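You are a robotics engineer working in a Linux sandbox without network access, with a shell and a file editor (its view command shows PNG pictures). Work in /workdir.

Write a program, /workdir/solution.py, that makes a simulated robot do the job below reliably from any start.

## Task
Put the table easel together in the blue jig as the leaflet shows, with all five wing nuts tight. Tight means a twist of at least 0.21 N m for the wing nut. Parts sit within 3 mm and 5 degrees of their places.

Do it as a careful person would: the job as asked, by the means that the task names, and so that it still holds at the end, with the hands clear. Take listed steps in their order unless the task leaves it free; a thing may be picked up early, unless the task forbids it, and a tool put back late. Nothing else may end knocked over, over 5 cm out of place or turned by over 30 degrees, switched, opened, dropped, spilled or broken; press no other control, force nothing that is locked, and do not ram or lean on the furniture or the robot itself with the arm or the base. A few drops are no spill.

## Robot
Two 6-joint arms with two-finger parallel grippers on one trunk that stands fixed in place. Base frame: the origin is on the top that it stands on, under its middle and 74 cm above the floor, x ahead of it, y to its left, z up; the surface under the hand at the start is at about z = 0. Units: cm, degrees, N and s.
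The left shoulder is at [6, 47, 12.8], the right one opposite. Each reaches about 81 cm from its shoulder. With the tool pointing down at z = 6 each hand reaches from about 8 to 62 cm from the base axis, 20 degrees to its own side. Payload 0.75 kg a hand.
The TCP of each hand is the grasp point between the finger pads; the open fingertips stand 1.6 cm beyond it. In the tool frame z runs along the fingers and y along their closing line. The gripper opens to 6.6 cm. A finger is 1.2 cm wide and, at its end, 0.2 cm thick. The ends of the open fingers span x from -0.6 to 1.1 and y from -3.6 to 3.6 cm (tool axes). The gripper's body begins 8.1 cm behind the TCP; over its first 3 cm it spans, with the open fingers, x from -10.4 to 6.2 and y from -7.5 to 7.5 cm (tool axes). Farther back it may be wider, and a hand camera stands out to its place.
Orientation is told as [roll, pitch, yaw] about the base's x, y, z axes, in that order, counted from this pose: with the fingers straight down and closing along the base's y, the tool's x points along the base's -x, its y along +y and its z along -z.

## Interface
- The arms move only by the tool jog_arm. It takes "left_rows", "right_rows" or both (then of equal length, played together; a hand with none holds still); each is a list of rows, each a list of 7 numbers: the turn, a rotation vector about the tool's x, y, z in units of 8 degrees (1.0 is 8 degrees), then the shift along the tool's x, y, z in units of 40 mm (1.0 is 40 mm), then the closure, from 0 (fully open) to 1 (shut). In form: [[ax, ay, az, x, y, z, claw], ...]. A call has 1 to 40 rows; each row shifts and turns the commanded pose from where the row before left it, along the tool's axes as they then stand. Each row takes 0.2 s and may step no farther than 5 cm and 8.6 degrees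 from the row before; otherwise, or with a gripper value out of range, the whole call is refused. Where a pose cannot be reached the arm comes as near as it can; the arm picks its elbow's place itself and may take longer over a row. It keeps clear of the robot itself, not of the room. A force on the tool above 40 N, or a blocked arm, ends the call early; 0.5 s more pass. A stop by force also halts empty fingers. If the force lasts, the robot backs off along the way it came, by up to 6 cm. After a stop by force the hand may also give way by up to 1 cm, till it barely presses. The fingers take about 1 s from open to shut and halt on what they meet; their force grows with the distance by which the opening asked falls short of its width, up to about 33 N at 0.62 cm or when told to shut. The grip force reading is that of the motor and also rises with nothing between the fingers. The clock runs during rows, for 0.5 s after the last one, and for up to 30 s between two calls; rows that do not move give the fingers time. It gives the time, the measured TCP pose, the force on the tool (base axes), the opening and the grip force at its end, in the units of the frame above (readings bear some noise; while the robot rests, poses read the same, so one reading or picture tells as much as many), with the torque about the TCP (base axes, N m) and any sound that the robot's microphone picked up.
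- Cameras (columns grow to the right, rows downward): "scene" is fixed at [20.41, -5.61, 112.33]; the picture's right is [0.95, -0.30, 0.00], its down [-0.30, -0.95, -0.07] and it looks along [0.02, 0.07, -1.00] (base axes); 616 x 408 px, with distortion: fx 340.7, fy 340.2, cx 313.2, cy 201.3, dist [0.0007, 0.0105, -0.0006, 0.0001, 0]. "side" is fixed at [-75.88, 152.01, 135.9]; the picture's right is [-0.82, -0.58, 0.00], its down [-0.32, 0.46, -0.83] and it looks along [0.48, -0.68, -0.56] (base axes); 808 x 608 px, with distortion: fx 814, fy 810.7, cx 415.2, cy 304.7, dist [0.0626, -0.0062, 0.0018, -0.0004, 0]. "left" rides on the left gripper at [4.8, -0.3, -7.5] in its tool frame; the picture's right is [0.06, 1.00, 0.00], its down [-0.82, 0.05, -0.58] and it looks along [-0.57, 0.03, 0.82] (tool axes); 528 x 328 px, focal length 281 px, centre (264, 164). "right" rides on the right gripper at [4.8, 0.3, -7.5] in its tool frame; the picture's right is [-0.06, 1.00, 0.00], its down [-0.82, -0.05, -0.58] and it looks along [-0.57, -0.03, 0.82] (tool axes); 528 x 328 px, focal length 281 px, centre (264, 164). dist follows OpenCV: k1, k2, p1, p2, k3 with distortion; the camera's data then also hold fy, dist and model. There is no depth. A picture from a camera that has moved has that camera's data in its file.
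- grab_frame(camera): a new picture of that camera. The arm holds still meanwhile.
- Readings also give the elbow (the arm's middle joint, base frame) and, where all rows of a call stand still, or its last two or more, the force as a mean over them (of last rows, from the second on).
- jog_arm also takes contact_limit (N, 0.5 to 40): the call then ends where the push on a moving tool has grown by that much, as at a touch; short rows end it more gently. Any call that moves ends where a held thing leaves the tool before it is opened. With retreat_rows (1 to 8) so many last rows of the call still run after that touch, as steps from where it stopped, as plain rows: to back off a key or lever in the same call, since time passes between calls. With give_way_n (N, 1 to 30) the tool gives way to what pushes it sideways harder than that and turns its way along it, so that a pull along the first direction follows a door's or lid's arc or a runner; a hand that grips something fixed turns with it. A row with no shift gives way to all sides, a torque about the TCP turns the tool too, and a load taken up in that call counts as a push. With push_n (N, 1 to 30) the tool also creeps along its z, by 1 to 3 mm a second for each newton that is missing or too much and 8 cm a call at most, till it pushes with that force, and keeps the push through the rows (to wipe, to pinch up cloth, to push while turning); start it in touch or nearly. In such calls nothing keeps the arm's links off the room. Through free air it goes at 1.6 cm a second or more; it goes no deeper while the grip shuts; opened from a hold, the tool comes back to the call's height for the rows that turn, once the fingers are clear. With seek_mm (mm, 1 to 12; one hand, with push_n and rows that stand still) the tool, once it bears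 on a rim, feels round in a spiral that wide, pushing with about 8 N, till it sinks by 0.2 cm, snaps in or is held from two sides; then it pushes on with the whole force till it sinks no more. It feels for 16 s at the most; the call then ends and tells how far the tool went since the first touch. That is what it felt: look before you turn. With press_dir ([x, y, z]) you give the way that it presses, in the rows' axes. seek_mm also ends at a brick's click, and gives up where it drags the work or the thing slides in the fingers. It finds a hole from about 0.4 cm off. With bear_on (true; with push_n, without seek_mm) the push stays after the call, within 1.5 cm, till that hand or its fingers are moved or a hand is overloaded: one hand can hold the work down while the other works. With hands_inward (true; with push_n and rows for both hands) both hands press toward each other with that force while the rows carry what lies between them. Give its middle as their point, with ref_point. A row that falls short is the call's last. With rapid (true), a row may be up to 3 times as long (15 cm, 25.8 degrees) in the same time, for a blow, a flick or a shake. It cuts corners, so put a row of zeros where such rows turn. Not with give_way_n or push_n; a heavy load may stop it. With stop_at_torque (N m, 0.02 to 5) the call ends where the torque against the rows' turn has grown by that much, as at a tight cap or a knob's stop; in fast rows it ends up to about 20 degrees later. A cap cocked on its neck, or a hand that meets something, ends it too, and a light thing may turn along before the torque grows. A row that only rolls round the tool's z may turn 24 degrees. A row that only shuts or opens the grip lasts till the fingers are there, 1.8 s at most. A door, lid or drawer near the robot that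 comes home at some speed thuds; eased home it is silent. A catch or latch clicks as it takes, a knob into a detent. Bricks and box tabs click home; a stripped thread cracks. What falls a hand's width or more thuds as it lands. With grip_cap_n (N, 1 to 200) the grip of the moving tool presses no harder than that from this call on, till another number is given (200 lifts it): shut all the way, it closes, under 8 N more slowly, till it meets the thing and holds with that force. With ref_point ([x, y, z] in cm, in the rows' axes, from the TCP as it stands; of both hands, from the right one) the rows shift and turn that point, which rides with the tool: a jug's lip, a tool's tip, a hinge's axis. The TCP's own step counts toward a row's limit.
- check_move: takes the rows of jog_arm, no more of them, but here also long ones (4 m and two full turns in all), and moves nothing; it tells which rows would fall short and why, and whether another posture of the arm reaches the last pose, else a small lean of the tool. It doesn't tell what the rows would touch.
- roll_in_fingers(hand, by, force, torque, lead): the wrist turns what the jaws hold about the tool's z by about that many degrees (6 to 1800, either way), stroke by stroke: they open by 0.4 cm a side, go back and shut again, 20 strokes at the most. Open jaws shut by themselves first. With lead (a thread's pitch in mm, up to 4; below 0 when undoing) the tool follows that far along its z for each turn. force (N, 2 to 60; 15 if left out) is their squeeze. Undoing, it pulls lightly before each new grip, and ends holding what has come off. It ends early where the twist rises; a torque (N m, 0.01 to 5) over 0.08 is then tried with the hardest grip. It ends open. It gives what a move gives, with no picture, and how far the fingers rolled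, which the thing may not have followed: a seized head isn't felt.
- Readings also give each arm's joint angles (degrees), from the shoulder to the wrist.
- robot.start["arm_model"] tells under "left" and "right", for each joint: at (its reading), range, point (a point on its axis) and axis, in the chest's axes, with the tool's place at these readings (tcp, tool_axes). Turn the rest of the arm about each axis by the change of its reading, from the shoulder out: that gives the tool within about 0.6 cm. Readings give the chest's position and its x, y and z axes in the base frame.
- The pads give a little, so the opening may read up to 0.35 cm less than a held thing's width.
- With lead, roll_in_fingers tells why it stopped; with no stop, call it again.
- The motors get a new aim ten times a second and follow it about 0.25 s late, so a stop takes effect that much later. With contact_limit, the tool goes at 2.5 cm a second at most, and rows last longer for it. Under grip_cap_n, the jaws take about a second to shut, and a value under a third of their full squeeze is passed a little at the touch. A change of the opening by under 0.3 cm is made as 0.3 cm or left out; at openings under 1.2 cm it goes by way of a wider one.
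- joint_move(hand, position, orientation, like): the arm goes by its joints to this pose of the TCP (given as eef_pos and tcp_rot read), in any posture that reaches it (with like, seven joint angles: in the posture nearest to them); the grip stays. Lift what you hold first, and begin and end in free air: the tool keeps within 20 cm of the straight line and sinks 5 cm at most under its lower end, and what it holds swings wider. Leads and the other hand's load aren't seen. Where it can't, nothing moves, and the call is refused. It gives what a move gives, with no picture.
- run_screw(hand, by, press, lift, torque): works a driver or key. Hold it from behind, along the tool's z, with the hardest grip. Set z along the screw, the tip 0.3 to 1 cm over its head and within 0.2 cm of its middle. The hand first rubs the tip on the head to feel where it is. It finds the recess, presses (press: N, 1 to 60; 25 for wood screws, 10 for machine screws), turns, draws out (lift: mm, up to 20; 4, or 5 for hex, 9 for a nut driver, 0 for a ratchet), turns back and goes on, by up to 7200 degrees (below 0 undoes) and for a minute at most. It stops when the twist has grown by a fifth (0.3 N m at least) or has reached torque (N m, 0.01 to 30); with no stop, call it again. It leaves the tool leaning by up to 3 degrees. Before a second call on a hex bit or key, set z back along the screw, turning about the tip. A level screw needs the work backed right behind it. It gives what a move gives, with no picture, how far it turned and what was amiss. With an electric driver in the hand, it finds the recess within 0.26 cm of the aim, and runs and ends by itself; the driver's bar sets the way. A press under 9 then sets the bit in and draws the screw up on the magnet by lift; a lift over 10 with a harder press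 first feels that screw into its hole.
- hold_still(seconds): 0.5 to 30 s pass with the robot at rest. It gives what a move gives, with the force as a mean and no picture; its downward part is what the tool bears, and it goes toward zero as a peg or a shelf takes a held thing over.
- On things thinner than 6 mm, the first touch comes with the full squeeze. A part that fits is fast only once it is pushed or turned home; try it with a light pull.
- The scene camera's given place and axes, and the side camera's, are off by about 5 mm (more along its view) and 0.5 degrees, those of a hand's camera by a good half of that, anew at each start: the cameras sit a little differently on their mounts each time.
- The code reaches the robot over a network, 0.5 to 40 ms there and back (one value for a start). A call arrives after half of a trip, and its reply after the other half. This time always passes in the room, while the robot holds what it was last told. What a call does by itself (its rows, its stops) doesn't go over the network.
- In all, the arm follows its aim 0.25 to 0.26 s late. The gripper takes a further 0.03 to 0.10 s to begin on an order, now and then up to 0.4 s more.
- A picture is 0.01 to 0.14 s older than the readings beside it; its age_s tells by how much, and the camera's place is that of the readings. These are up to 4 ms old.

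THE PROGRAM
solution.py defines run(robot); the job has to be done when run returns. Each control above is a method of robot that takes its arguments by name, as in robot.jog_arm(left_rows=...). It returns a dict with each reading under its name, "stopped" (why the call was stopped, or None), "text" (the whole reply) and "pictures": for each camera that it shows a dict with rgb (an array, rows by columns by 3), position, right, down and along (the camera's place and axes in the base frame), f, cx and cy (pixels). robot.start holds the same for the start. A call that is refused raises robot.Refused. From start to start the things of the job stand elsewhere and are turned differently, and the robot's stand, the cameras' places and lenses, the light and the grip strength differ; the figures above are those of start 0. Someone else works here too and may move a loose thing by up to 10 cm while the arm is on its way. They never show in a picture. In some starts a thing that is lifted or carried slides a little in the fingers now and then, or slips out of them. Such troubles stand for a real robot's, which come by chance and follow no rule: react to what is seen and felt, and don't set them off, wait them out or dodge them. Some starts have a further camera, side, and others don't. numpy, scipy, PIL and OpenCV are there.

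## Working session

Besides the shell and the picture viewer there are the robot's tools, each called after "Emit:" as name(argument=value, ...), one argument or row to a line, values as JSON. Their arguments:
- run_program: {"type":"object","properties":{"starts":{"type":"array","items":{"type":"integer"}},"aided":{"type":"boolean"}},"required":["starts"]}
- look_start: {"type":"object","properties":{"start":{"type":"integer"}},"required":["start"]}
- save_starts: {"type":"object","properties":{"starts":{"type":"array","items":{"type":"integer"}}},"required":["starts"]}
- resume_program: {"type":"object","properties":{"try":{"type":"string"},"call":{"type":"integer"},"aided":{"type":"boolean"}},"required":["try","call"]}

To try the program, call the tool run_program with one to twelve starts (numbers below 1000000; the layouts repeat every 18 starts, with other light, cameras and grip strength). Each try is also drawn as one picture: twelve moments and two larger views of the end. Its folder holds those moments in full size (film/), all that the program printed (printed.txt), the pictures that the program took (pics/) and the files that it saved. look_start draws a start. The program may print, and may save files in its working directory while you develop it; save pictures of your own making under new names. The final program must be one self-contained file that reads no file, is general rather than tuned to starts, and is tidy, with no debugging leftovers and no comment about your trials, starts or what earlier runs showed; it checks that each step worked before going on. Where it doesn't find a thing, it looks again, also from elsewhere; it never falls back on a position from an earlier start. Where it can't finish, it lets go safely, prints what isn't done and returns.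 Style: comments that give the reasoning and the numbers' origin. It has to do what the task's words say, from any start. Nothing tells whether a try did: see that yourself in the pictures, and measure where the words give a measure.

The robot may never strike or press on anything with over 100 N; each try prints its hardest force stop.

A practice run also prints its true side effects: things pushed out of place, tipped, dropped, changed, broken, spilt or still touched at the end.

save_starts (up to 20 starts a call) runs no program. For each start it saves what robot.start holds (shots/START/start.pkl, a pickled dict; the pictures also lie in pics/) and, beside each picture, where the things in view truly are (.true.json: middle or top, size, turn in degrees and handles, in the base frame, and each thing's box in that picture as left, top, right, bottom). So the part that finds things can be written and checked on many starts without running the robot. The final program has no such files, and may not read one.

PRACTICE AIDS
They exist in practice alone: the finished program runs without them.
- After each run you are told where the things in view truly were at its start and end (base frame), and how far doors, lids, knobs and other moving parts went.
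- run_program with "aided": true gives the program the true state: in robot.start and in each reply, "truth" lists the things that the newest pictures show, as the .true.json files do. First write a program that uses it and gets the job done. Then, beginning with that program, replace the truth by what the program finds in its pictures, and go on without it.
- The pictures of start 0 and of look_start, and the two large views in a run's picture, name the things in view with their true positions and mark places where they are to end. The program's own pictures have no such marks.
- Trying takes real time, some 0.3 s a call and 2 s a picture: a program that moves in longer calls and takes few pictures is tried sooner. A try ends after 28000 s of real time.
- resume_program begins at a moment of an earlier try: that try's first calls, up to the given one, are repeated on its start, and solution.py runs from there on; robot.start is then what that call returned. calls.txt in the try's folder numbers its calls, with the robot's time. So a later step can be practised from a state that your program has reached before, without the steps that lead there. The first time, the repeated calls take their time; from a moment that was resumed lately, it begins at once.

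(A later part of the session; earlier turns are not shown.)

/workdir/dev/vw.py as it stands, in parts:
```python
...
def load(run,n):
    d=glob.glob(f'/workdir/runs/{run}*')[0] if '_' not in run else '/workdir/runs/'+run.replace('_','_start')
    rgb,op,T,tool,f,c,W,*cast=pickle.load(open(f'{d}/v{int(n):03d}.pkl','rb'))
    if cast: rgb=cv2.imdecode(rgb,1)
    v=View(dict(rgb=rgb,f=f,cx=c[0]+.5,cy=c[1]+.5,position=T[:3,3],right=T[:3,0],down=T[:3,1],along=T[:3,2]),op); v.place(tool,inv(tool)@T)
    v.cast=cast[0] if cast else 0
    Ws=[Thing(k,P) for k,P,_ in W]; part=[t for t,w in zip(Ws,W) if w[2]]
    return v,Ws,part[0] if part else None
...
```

```bash
cd /workdir; cat src/50_look.py; cat dev/logw.py dev/dry.py
```

```text
# ------------------------------------------------------------------ keeping track of things

LONG_PARTS = {"ledge": 1, "head rail": 1, "leg": 2, "mast": 1, "prop": 1}


class Bench:
    """Both arms, and what is known of the things around them."""

    def __init__(self, robot):
        self.jig, self.built, self.loose, self.boards = None, [], [], []
        self.room = Room(self.world)
        self.right, self.left = self.arms = [Arm(robot, side, self.room) for side in ("right", "left")]
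        self.busy = set(self.arms)
        self.last_seen = {}

    def world(self, but=None):
        return [thing for thing in [self.jig] + self.built + self.loose + self.boards if thing and thing is not but]

    def forget(self, thing):
        self.loose = [other for other in self.loose if other is not thing]

    def use(self, arm):
        """Send the other arm out of the way, to a place over its own side of the table."""
        for other in self.busy - {arm}:
            s = np.sign(SHOULDER[other.side][1])
            other.travel(pose((30, s * 36, 24), hanging(-s * 20 * DEG)), 20)
        self.busy = {arm} - {None}
        return arm

    def onlooker(self, point):
        """The arm on a point's side of the table, ready to look; near the middle, the one that is at work."""
        arm = max(self.arms, key=lambda arm: point[1] * np.sign(SHOULDER[arm.side][1]) + 12 * (arm in self.busy))
        self.use(arm).gape = OPEN
        return arm

    # -------------------------------------------------------------- the jig

    def calibrate(self, arm):
        """Look at the jig from six sides, to find the errors of this arm's joints and camera."""
        self.use(arm).grip(OPEN)
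        known, s = self.jig is not None, np.sign(SHOULDER[arm.side][1])
        middle = np.array([30, -4, PLATE])
        views = [arm.glance(middle, 36, arm.bearing(middle), row=130)]
        arm.calibrate_mount(views)
        seen = find_jig(views[0])
        fit = Fit([(views[0], seen)], [], (2, 2, 2, 4, 4, 4), (20, 16, 12, 10, 8, 6, 4, 3, 2, 2))
        sightings, scores = [arm.sighting(views[0], seen, fit)], [fit.score]
        if not known:
            self.jig = Thing("jig", seen.T)
        arm.calibrate_joints(sightings, self.jig, known)
        for x, y, distance, swing, pitch, roll in ((7, 5, 21, -55, 0, 0), (6, -2, 24, 10, -20, 0), (-7, -4, 23, -25, 0, 20),
                                                   (-7, 6, 20, 60, 0, 0), (0, 6, 24, 140, 15, -15)):
            if not known:
                self.room.jig = self.jig.T[:2, 3]
            point = app(self.jig.T, (x, s * y, 2))
            views.append(arm.glance(point, distance, arm.bearing(point) - s * swing * DEG, pitch, roll))
            seen = Thing("jig", self.jig.T)
            fit = Fit([(views[-1], seen)], [], (1, 1, 1, 2, 2, 2), (14, 10, 8, 6, 4, 3, 2, 2))
            scores.append(fit.score)
            if fit.score > 0.5:
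                sightings.append(arm.sighting(views[-1], seen, fit))
                arm.calibrate_joints(sightings, self.jig, known)
        mount = arm.calibrate_mount(views)
        misfit = arm.calibrate_joints(sightings, self.jig, known)
        note("calibrated", scores=np.array(scores + [mount]), misfit=misfit, jig=self.jig.T[:2, 3])

    def sight_jig(self, view, others=()):
        """The rigid step that takes the jig, with all that is built in it, to where this view shows it.

        It is mostly this posture's share of the calibration error. A step too
        large for that means that the jig has slid, and its place is updated."""
        group = [self.jig] + self.built
        for doubt, radii in (((0.15, 0.15, 0.1, 0.1, 0.1, 0.3), (8, 6, 4, 3, 2, 2)),
                             ((1, 1, 0.1, 0.1, 0.1, 3), (24, 20, 14, 10, 6, 4, 3, 2))):
            seen = [Thing(thing.kind, thing.T) for thing in group]
            fit = Fit([(view, thing) for thing in seen], seen + self.loose + self.boards + list(others), doubt, radii)
            if fit.score > 0.55:
                break
        if fit.score < 0.6: note("jig", None, view, fit, moved=gap(seen[0].T, self.jig.T))
        if fit.score < 0.45:
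            return np.eye(4)
        flat = level(*seen[0].T[:2, 3], 0, heading(seen[0].T[:3, 0]))
        if norm(app(flat, self.jig.shape.corners) - self.jig.corners).max() > 0.5:
            slide = flat @ inv(self.jig.T)
            note("JIG SLID", None, view, fit, by=gap(flat, self.jig.T))
            for thing in group:
                thing.T = slide @ thing.T
        return seen[0].T @ inv(self.jig.T)

    # -------------------------------------------------------------- from afar

    def overview(self, arm, points, yaws):
        """Far pictures of these points, and the plan of the table round them."""
        self.use(arm).gape = OPEN
        views = [arm.glance((*point, 2), 38, yaw, 12, row=60) for point, yaw in zip(points, yaws)]
        if arm.cast is None:
            # Most of what an overview shows is grey board and grey-green table.
            arm.cast = np.median([np.median(view.tones[view.open, 1]) for view in views])
            for view in views:
                view.cast = arm.cast
        return views, Plan(np.min(points, 0) - 23, np.max(points, 0) + 23, 0.25, self.room)

    def side_view(self, arm):
        s = np.sign(SHOULDER[arm.side][1])
        points = [self.room.jig + (1 + 6 * (-1) ** k, s * (24.5 + 7 * k)) for k in range(4)]
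        return self.overview(arm, points, [-s * 90 * DEG] * 4)

    def round_view(self, point):
        arm = self.onlooker(point)
        return self.overview(arm, [point[:2]] * 3, arm.bearing(point) + np.array([-60, 0, 60]) * DEG)

    def survey(self, arm, board, kinds):
        """Find a board and the parts that lie on an arm's side."""
        views, plan = self.side_view(arm)
        self.boards += filter(None, [find_board(board, plan, views, self.world())])
        self.review(views, plan, kinds)

    def lacking(self, kinds):
        return [kind for kind in kinds if sum(thing.kind == kind for thing in self.built + self.loose) < LONG_PARTS[kind]]

    def review(self, views, plan, kinds=LONG_PARTS):
        """Bring the map up to date: drop what is no longer where it was, and take in what is new."""
        for part in [thing for thing in self.loose if plan.covers(thing.middle) and thing.kind != "washer"]:
            seen = Thing(part.kind, part.T)
            rating = rate_long(seen, views, self.world(part)) if part.kind in LONG_PARTS else 0
            if part.kind in LONG_PARTS: note("still?", part, rating=rating, moved=norm(seen.corners - part.corners).max())
            if rating < 0.4 or norm(seen.corners - part.corners).max() > 1.2:
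                self.forget(part)
        tried = []
        while self.lacking(kinds) and len(tried) < 8:
            places = [(share, place) for share, place in find_oblongs(self.lacking(kinds), plan, views, self.world())
                      if share > 0.3 and all(norm(place[:2, 3] - other[:2, 3]) > 1.5 for other in tried)]
            if not places:
                break
            tried.append(places[0][1])
            note("oblong", None, views[len(tried) % len(views)], share=float(places[0][0]), p=tried[-1][:3, 3], yaw=heading(tried[-1][:3, 0]) / DEG)
            self.identify(tried[-1], self.lacking(kinds))
        self.add_lumps(plan, views)

    def add_lumps(self, plan, views):
        """Warm patches that are neither a known thing nor a rim of one count as lumps."""
        known = [thing for thing in self.built + self.loose if thing.kind in ("nut", "lump")]
        lumps = [lump for lump in find_lumps(plan, views, self.world())
                 if all(norm(lump.middle[:2] - other.middle[:2]) > 2.1 for other in known)]
        if lumps: note("lumps", at=" ".join("%.0f,%.0f,%.0f" % tuple(lump.T[:3, 3]) for lump in lumps))
        self.loose += lumps

    # -------------------------------------------------------------- from near

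    def close_views(self, point, distance, yaw, spread, pitch, row):
        """Two pictures of a point, from either side of yaw; none if the camera cannot get there."""
        arm = self.onlooker(point)
        yaw = arm.bearing(point) if yaw is None else min(
            yaw + np.arange(-2, 3) * np.pi, key=lambda either: abs(either - arm.bearing(point)))
        try:
            views = [arm.glance(point, distance, yaw + s * spread * DEG, pitch, row=row, floor=10) for s in (-1, 1)]
        except Unreachable:
            return []
        for board in self.boards:
            seen = Thing(board.kind, board.T)
            fit = Fit([(view, seen) for view in views], self.world(board), (0.4, 0.4, 0.01, 0.02, 0.02, 1), (10, 8, 6, 4, 3, 2))
            if fit.count > 30 and fit.score > 0.4:
                board.T = seen.T
        return views

    def identify(self, place, kinds):
        """Find out which long part lies on an oblong and which way round, with its length across the pictures."""
        views = self.close_views(place[:3, 3], 24, heading(place[:3, 1]), 25, 5, 90)
        rated = []
        for slack in (1, 10):
            rated += [(rate_long(part, views, self.world(), slack) - slack / 100, part)
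                      for kind in kinds for part in long_guesses(kind, place, self.room.relief) if views]
            rating, part = max(rated, key=lambda entry: entry[0], default=(0, None))
            if rating > 0.7:
                break
        if rating > 0.55:
            self.loose.append(part)
        if views: note("is", part, views[0], p=part.middle, tilt=tilt(part.T), all=" ".join("%s%.2f" % (t.kind[:3], r) for r, t in sorted(rated, key=lambda e: -e[0])[:4]), second=dump(views[1]))

    def examine(self, thing):
        """The wing nut that lies at or near a thing's place, which it replaces in the map; or None."""
        self.forget(thing)
        views = self.close_views(thing.middle, 17, None, 50, -8, 130)
        if not views:
            return None
        plan = Plan(thing.middle[:2] - 7, thing.middle[:2] + 7, 0.25, self.room)
        self.loose = [other for other in self.loose if other.kind != "lump" or norm(other.middle - thing.middle) > 5]
        nut = find_nut(thing.middle, views, self.world())
        self.loose += filter(None, [nut])
        self.add_lumps(plan, views)
        dump(views[1])
        return nut

    def locate_washer(self):
        """Look on its stand or where it last was, then ever farther from there."""
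        for washer in [thing for thing in self.loose if thing.kind == "washer"]:
            self.forget(washer)
        board = next((thing for thing in self.boards if thing.kind == "rail board"), self.jig)
        first = self.last_seen.get("washer", app(board.T, STAND))
        grid = first * (1, 1, 0) + np.array(box(np.arange(-4, 5) * 11, np.arange(-7, 8) * 11, (0,)))
        for point in sorted(grid[self.room.on_table(grid)], key=lambda point: norm(point - first))[:30]:
            point[2] = self.room.relief.under(point, 0.6)
            views = self.close_views(point, 20, None, 40, 0, 100)
            found = [find_washer(view, point, 7, self.world()) for view in views]
            if found: note("washer?", found[0][1], views[0], scores=np.array([f[0] for f in found]), a=found[0][1].middle, b=found[1][1].middle, second=dump(views[1]))
            if found and min(score for score, _ in found) > 0.45 and norm(found[0][1].middle - found[1][1].middle) < 0.8:
                washer = Thing("washer", level(*(found[0][1].T + found[1][1].T)[:3, 3] / 2, heading(board.T[:3, 0])))
                self.loose.append(washer)
                off = (washer.middle - app(board.T, STAND)) * (1, 1, 0)
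                if norm(off) < 1.5 and "washer" not in self.last_seen:
                    # Untouched, it marks its stand's place better than the board's far edges do.
                    board.T, washer.T[2, 3] = moved(board.T, off), STAND[2]
                return washer
        raise Trouble("the washer is nowhere to be seen")

    def locate(self, kind, avoid):
        """A loose part of this kind, the nearest to the jig first but last those at places to avoid."""
        if kind == "washer":
            return self.locate_washer()
        front = app(self.jig.T, (-14, 0, 0))
        for search in (None, lambda: self.side_view(self.right), lambda: self.round_view(self.jig.middle),
                       lambda: self.round_view(front), lambda: self.side_view(self.left)):
            if search:
                self.review(*search())
            for _ in range(10):
                parts = [thing for thing in self.loose if thing.kind == kind or (thing.kind, kind) == ("lump", "nut")]
                if not parts:
                    break
                part = min(parts, key=lambda thing: norm(thing.middle - self.jig.middle)
                           + 100 * sum(norm(thing.middle - place) < 2 for place in avoid))
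                part = self.examine(part) if kind == "nut" else part
                if part:
                    return part
        raise Trouble(f"no {kind} is to be seen")

    def refit(self, view, part):
        """Correct a loose part's place by a picture from just above it. Gives whether it is there."""
        world, before = self.world(part), part.middle
        if part.kind == "washer":
            score, seen = find_washer(view, part.T[:3, 3], 0.6, world)
            part.T = moved(part.T, (seen.middle - before) * (1, 1, 0))
            note("hover", part, view, score=score, moved=part.middle - before)
            return score > 0.4
        if part.kind == "nut":
            # Its wings are so thin that their edges are told apart only once the silhouette is in place.
            window = Window(view, before, world)
            area, shift = window.match(part.shape, part.T[:3, :3])
            part.T = moved(part.T, view.point(view.pixel(before + shift @ window.axes), before[2]) - before)
            fit = Fit([(view, part)], world, (0.1, 0.1, 0.01, 0.1, 0.1, 4), (5, 4, 3, 2, 2))
            note("hover", part, view, fit, area=area, moved=part.middle - before)
            return area > 1 and fit.score > 0.3
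        fit = Fit([(view, part)], world, (0.5, 0.5, 0.08, 0.4, 0.4, 2), (20, 14, 10, 6, 4, 3, 2, 2))
        note("hover", part, view, fit, marks=fit.marks, moved=part.middle - before)
        return fit.score > 0.45
class Logged:
    """Development only: records every call and reply."""
    calls = 0; clock = 0
    def __init__(s, robot):
        s._r = robot; s.start = robot.start; s.Refused = robot.Refused
        s._f = open('log.pkl', 'wb'); s._put('start', {}, robot.start)
    def _put(s, name, kw, r):
        r = dict(r)
        if 'pictures' in r: r['pictures'] = {c: {k: v for k, v in p.items() if k != 'rgb'} for c, p in r['pictures'].items()}
        pickle.dump((name, kw, r), s._f); s._f.flush()
    def note(s, name, **kw): s._put('note', {'name': name}, kw)
    def __getattr__(s, name):
        fn = getattr(s._r, name)
        def call(**kw):
            r = fn(**kw); Logged.calls += 1; Logged.clock = r.get('clock', Logged.clock); Logged.last = r; s._put(name, kw, r); return r
        return call
"""offline planning check with true layouts"""
import os,sys,json,pickle,time
os.environ['OMP_NUM_THREADS']='1'; os.chdir('/tmp')
exec(open('/workdir/dev/core.py').read()); exec(open('/workdir/dev/logw.py').read()); exec(open('/workdir/dev/d.py').read())
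cv2.setNumThreads(1)
OUT=[]
def note(what,part=None,view=None,fit=None,**kw):
    if what=='plan': OUT.append(f"{part.kind[:3]}:{kw['arm'][0]}{kw['cost']:.1f}/{kw['lean']:.0f}")
    elif what=='shift': OUT.append(f"({kw['arm'][0]}{kw['cost']:.1f} w{kw['w']:.1f} {kw['lean']:.0f}>{kw['then']:.0f} r{kw['rest']:.0f}@{kw['to'][0]:.0f},{kw['to'][1]:.0f})")
    elif what=='route': OUT.append(f"!{kw['faults']}{kw['why']}")
def make(n):
    class Rb: start=pickle.load(open(f'/workdir/shots/{n}/start.pkl','rb'))
    b=Job(Rb); T=layout_truth(n)
    j=[t for t in T if t['name']=='easel jig'][0]; b.jig=Thing('jig',level(*j['centre'][:2],0)); b.room.jig=b.jig.T[:2,3]
    th=true_things(T,b.jig.T); b.boards=[t for t in th if 'board' in t.kind]; b.loose=[t for t in th if 'board' not in t.kind]
    for t in b.loose:
        if t.kind=='washer': t.T=level(*t.T[:3,3],heading((bd:=[x for x in b.boards if x.kind=='rail board'][0]).T[:3,0])); bd.T=moved(bd.T,(t.middle-app(bd.T,STAND))*(1,1,0))
        if t.kind=='nut': t.T=raised(t.T,-Relief(b.boards).headroom(t.corners))
    return b
def one(n):
    b=make(n); t0=time.time(); OUT.clear()
    def locate(kind,avoid):
        P=[t for t in b.loose if t.kind==kind]
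        if not P: raise KeyError(kind)
        return min(P,key=lambda t:norm(t.middle-b.jig.middle)+100*sum(norm(t.middle-p)<2 for p in avoid))
    for a in b.arms:
        def follow(aims,a=a): a.aim=a.read=aims[-1]
        a.follow=follow
    def pick(part,hold):
        a=b.use(hold.arm); a.gape=hold.opening; a.travel(raised(part.T@hold.G,4.5),CARRY+3); b.forget(part); b.hold=hold; a.gape=0
    def lay(goal):
        b.carry(raised(goal,2)); p=b.part; p.T=goal; b.loose.append(p)
        if tilt(goal)<45: p.T=level(*p.T[:2,3],p.corners[:,2].min(),heading(p.T[:3,0]))
        elif p.kind=='nut':
            z=p.corners[:,2].min(); p.T=level(*p.T[:3,3],heading(p.T[:3,0]))@pose(R=turn(X*115*DEG*np.sign(goal[2,1]))); p.T=raised(p.T,z-p.corners[:,2].min())
    def inspect(arm,seat): b.part.T=b.jig.T@seat; b.built.append(b.part)
    b.locate=locate; b.pick=pick; b.lay=lay; b.examine=lambda p:p; b.locate_washer=lambda:b.part; b.set_down=lambda s,d:b.carry(raised(b.jig.T@s,d+2.6)); b.let_go=lambda l:None; b.inspect=inspect; b.screw=lambda a,t:0
    for name,step,*args in b.steps():
        try: step(*args)
        except (Trouble,KeyError) as e:
            OUT.append(f'<<{e}>>')
            if b.part in b.loose: OUT.append(str(b.part.middle.round(1))+f't{tilt(b.part.T):.0f}'); b.forget(b.part)
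    return f'{n} '+' '.join(OUT)+f' {time.time()-t0:.0f}s'
if __name__=='__main__':
    from multiprocessing import Pool
    for s in Pool(2).imap(one,[int(x) for x in sys.argv[1:]] or range(18)): print(s,flush=True)
```

```bash
cd /workdir; grep -h "\] jig \|JIG SLID" runs/02[567]_*/notes.txt | cut -c1-120 | head -30; echo; grep -h "held nut\|placed nut" runs/027_start{0,11,14}/notes.txt | cut -c1-150 | awk '{print $2,$4}' | tr '\n' ' '; echo; cat > dev/fin.py <<'E'
import pickle,sys
for r in sys.argv[1:]:
    f=open('/workdir/runs/'+r.replace('_','_start')+'/log.pkl','rb'); last={}; k=0
    while True:
        try: n,kw,rep=pickle.load(f)
        except EOFError: break
        k+=1
        T={t['name']:t for t in rep.get('truth') or []}
        if 'hinged prop' in T and 'easel mast' in T and T['hinged prop']['centre'][2]>6:
            s=(round(T['hinged prop']['yaw']-T['easel mast']['yaw'],1),round(T['hinged prop']['centre'][1]-T['easel mast']['centre'][1],1))
            if s!=last.get('s'): print(r,k,s,end='; ')
            last['s']=s
    print()
E
python dev/fin.py 027_0 027_11 027_14 | cut -c1-900; grep -h "tight\|CHECKPOINT" runs/027_start{0,11,14}/notes.txt | cut -c1-100 | grep -v "CHECKPOINT [0-6]"
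```

```text
[173|204s] jig 0.60/42 #28 moved=0.08,0.06,-0.07,-0.00,-0.02,0.12
[146|186s] JIG SLID 0.77/214 #24 by=-0.45,0.14,0.00,0.00,0.00,0.63
[229|267s] jig 0.56/48 #34 moved=0.37,0.01,0.12,0.01,-0.03,0.04
[269|302s] jig 0.57/54 #38 moved=0.35,0.01,0.09,0.01,-0.01,0.03
[600|657s] JIG SLID 0.72/50 #67 by=0.26,-0.23,0.00,0.00,0.00,-0.43
[813|880s] jig 0.59/51 #84 moved=-0.01,-0.33,-0.03,0.00,0.02,0.18
[834|898s] jig 0.57/49 #87 moved=-0.05,-0.04,0.02,-0.01,0.01,-0.13
[958|1042s] JIG SLID 0.83/369 #95 by=-0.39,0.14,0.00,0.00,0.00,0.43
[120|164s] JIG SLID 0.72/236 #22 by=-0.44,0.19,0.00,0.00,0.00,-0.13
[229|277s] JIG SLID 0.99/157 #32 by=0.39,-0.30,0.00,0.00,0.00,0.15
[490|606s] JIG SLID 0.72/377 #74 by=-0.41,0.35,0.00,0.00,0.00,-0.06
[605|767s] JIG SLID 0.68/53 #99 by=0.27,-0.49,0.00,0.00,0.00,0.41
[622|782s] jig 0.50/58 #101 moved=0.04,0.08,-0.02,-0.00,0.01,-0.26
[642|799s] jig 0.49/59 #104 moved=0.06,0.07,-0.03,-0.00,0.01,-0.21
[665|819s] jig 0.45/56 #107 moved=0.07,0.07,-0.03,-0.00,0.01,-0.20
[686|838s] jig 0.56/57 #110 moved=0.06,0.07,-0.01,0.00,0.01,-0.06
[705|854s] jig 0.54/61 #113 moved=0.07,0.09,-0.03,-0.00,0.01,-0.24
[554|697s] jig 0.59/238 #66 moved=0.02,-0.07,0.04,0.02,0.03,0.01
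[560|702s] jig 0.57/214 #68 moved=0.01,-0.04,0.01,0.03,0.03,-0.05
[766|1039s] jig 0.58/187 #89 moved=-0.01,-0.02,0.05,-0.04,0.02,0.05
[789|1058s] jig 0.55/157 #92 moved=0.01,0.02,0.11,-0.01,-0.01,0.14
[947|1339s] JIG SLID 0.82/159 #107 by=0.47,0.02,0.00,0.00,0.00,0.38
[489|620s] jig 0.60/266 #58 moved=0.00,-0.08,0.02,0.03,0.03,0.08
[753|1068s] jig 0.48/149 #104 moved=-0.06,0.04,0.17,0.00,-0.02,0.13

held 0.53/49 held 0.53/47 held 0.50/46 placed 0.87/119 held 0.52/48 held 0.53/47 held 0.59/49 placed 0.80/123 held 0.66/41 held 0.72/46 held 0.66/47 held 0.57/49 held 0.65/49 held 0.68/50 held 0.68/50 held 0.58/50 held 0.61/49 placed 0.79/125 held 0.62/50 held 0.60/50 held 0.70/50 placed 0.78/126 held 0.42/40 held 0.56/41 held 0.79/43 held 0.20/41 held 0.24/34 
027_0 494 (0.0, 0.6); 027_0 496 (0.0, 0.4); 027_0 497 (0.0, 0.1); 027_0 499 (0.0, -0.1); 027_0 502 (0.0, 0.0); 027_0 511 (0.0, 0.1); 027_0 513 (0.0, 0.0); 027_0 577 (0.0, 0.1); 027_0 675 (0.0, 0.2); 027_0 676 (0.0, 0.1); 027_0 677 (0.0, 0.2); 027_0 678 (0.0, 0.1); 027_0 692 (0.0, 0.0); 027_0 786 (0.0, 0.1); 027_0 791 (0.0, 0.0); 027_0 795 (0.0, 0.1); 027_0 802 (0.0, 0.0); 027_0 804 (0.0, 0.1); 027_0 810 (0.0, 0.0); 027_0 812 (0.0, 0.1); 027_0 814 (0.0, 0.0); 027_0 821 (0.0, 0.1); 027_0 938 (0.0, 0.0); 027_0 947 (0.0, 0.1); 027_0 949 (0.0, 0.0); 027_0 950 (0.0, 0.1); 027_0 951 (0.0, 0.0); 027_0 953 (0.0, 0.1); 027_0 968 (0.0, 0.0); 027_0 971 (0.0, 0.1); 027_0 974 (0.0, 0.2); 027_0 975 (0.0, 0.4); 027_0 1305 (3.0, 0.4); 027_0 1319 (-9.0, 0.5); 027_0 1321 (-5.0, 0.6); 027_0 1325 (-4.0, 0.5); 027_0 1345 (-9.0, 0.5); 027_0 1347 (20.0, 0.9); 027_0 1349 (14.0, 0.8); 027_0 1351 (14.0, 0.9); 027_
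027_11 427 (0.0, 0.0); 027_11 431 (0.0, -0.1); 027_11 435 (0.0, 0.0); 027_11 437 (0.0, 0.1); 027_11 441 (0.0, 0.2); 027_11 444 (0.0, 0.0); 027_11 448 (0.0, -0.1); 027_11 454 (0.0, 0.0); 027_11 510 (0.0, -0.1); 027_11 750 (1.0, 0.0); 027_11 764 (1.0, 0.1); 027_11 768 (0.0, 0.1); 027_11 772 (0.0, 0.0); 027_11 780 (0.0, 0.1); 027_11 781 (0.0, 0.0); 027_11 783 (0.0, 0.1); 027_11 785 (0.0, 0.2); 027_11 794 (0.0, 0.3); 027_11 795 (0.0, 0.2); 
027_14 617 (0.0, 0.2); 027_14 619 (0.0, 0.0); 027_14 621 (0.0, -0.1); 027_14 622 (0.0, 0.0); 027_14 623 (0.0, -0.1); 027_14 624 (0.0, 0.0); 027_14 629 (0.0, 0.1); 027_14 630 (0.0, 0.0); 027_14 631 (0.0, 0.1); 027_14 634 (0.0, 0.0); 027_14 635 (0.0, 0.1); 027_14 636 (0.0, 0.0); 027_14 637 (0.0, 0.1); 027_14 639 (1.0, 0.0); 027_14 698 (1.0, 0.1); 027_14 699 (0.0, 0.0); 027_14 700 (1.0, 0.0); 027_14 956 (0.0, 0.0); 027_14 958 (0.0, -0.1); 027_14 962 (1.0, 0.0); 027_14 967 (0.0, -0.1); 027_14 985 (1.0, 0.0); 027_14 1102 (1.0, -0.1); 027_14 1104 (0.0, -0.1); 027_14 1105 (1.0, -0.1); 027_14 1109 (0.0, -0.1); 027_14 1123 (0.0, 0.0); 027_14 1134 (1.0, 0.0); 027_14 1275 (0.0, 0.0); 027_14 1276 (0.0, -0.1); 027_14 1279 (0.0, 0.0); 027_14 1280 (0.0, -0.1); 027_14 1281 (1.0, -2.5); 027_14 1282 (2.0, -2.4); 027_14 1308 (1.0, -2.1); 027_14 1310 (0.0, -2.1); 027_14 1312 (1.0, -2.1); 027_14 1314 (1.0, -
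[581|726s] CHECKPOINT 7 
[700|936s] tight k=12 M=0.41 p=-0.18,-0.08,0.03
[706|947s] CHECKPOINT 8 
[821|1157s] tight k=12 M=0.48 p=-0.04,-0.17,-0.01
[827|1169s] CHECKPOINT 9 
[999|1516s] TROUBLE step=the middle nut why=the nut does not get tight
[514|648s] CHECKPOINT 7 
[808|1238s] TROUBLE step=the head rail's right nut why=the nut does not get tight
[703|807s] CHECKPOINT 7 
[988|1284s] tight k=12 M=0.43 p=-0.04,-0.12,-0.03
[994|1295s] CHECKPOINT 8 
[1135|1569s] tight k=12 M=0.58 p=0.12,-0.20,0.02
[1141|1580s] CHECKPOINT 9 
```

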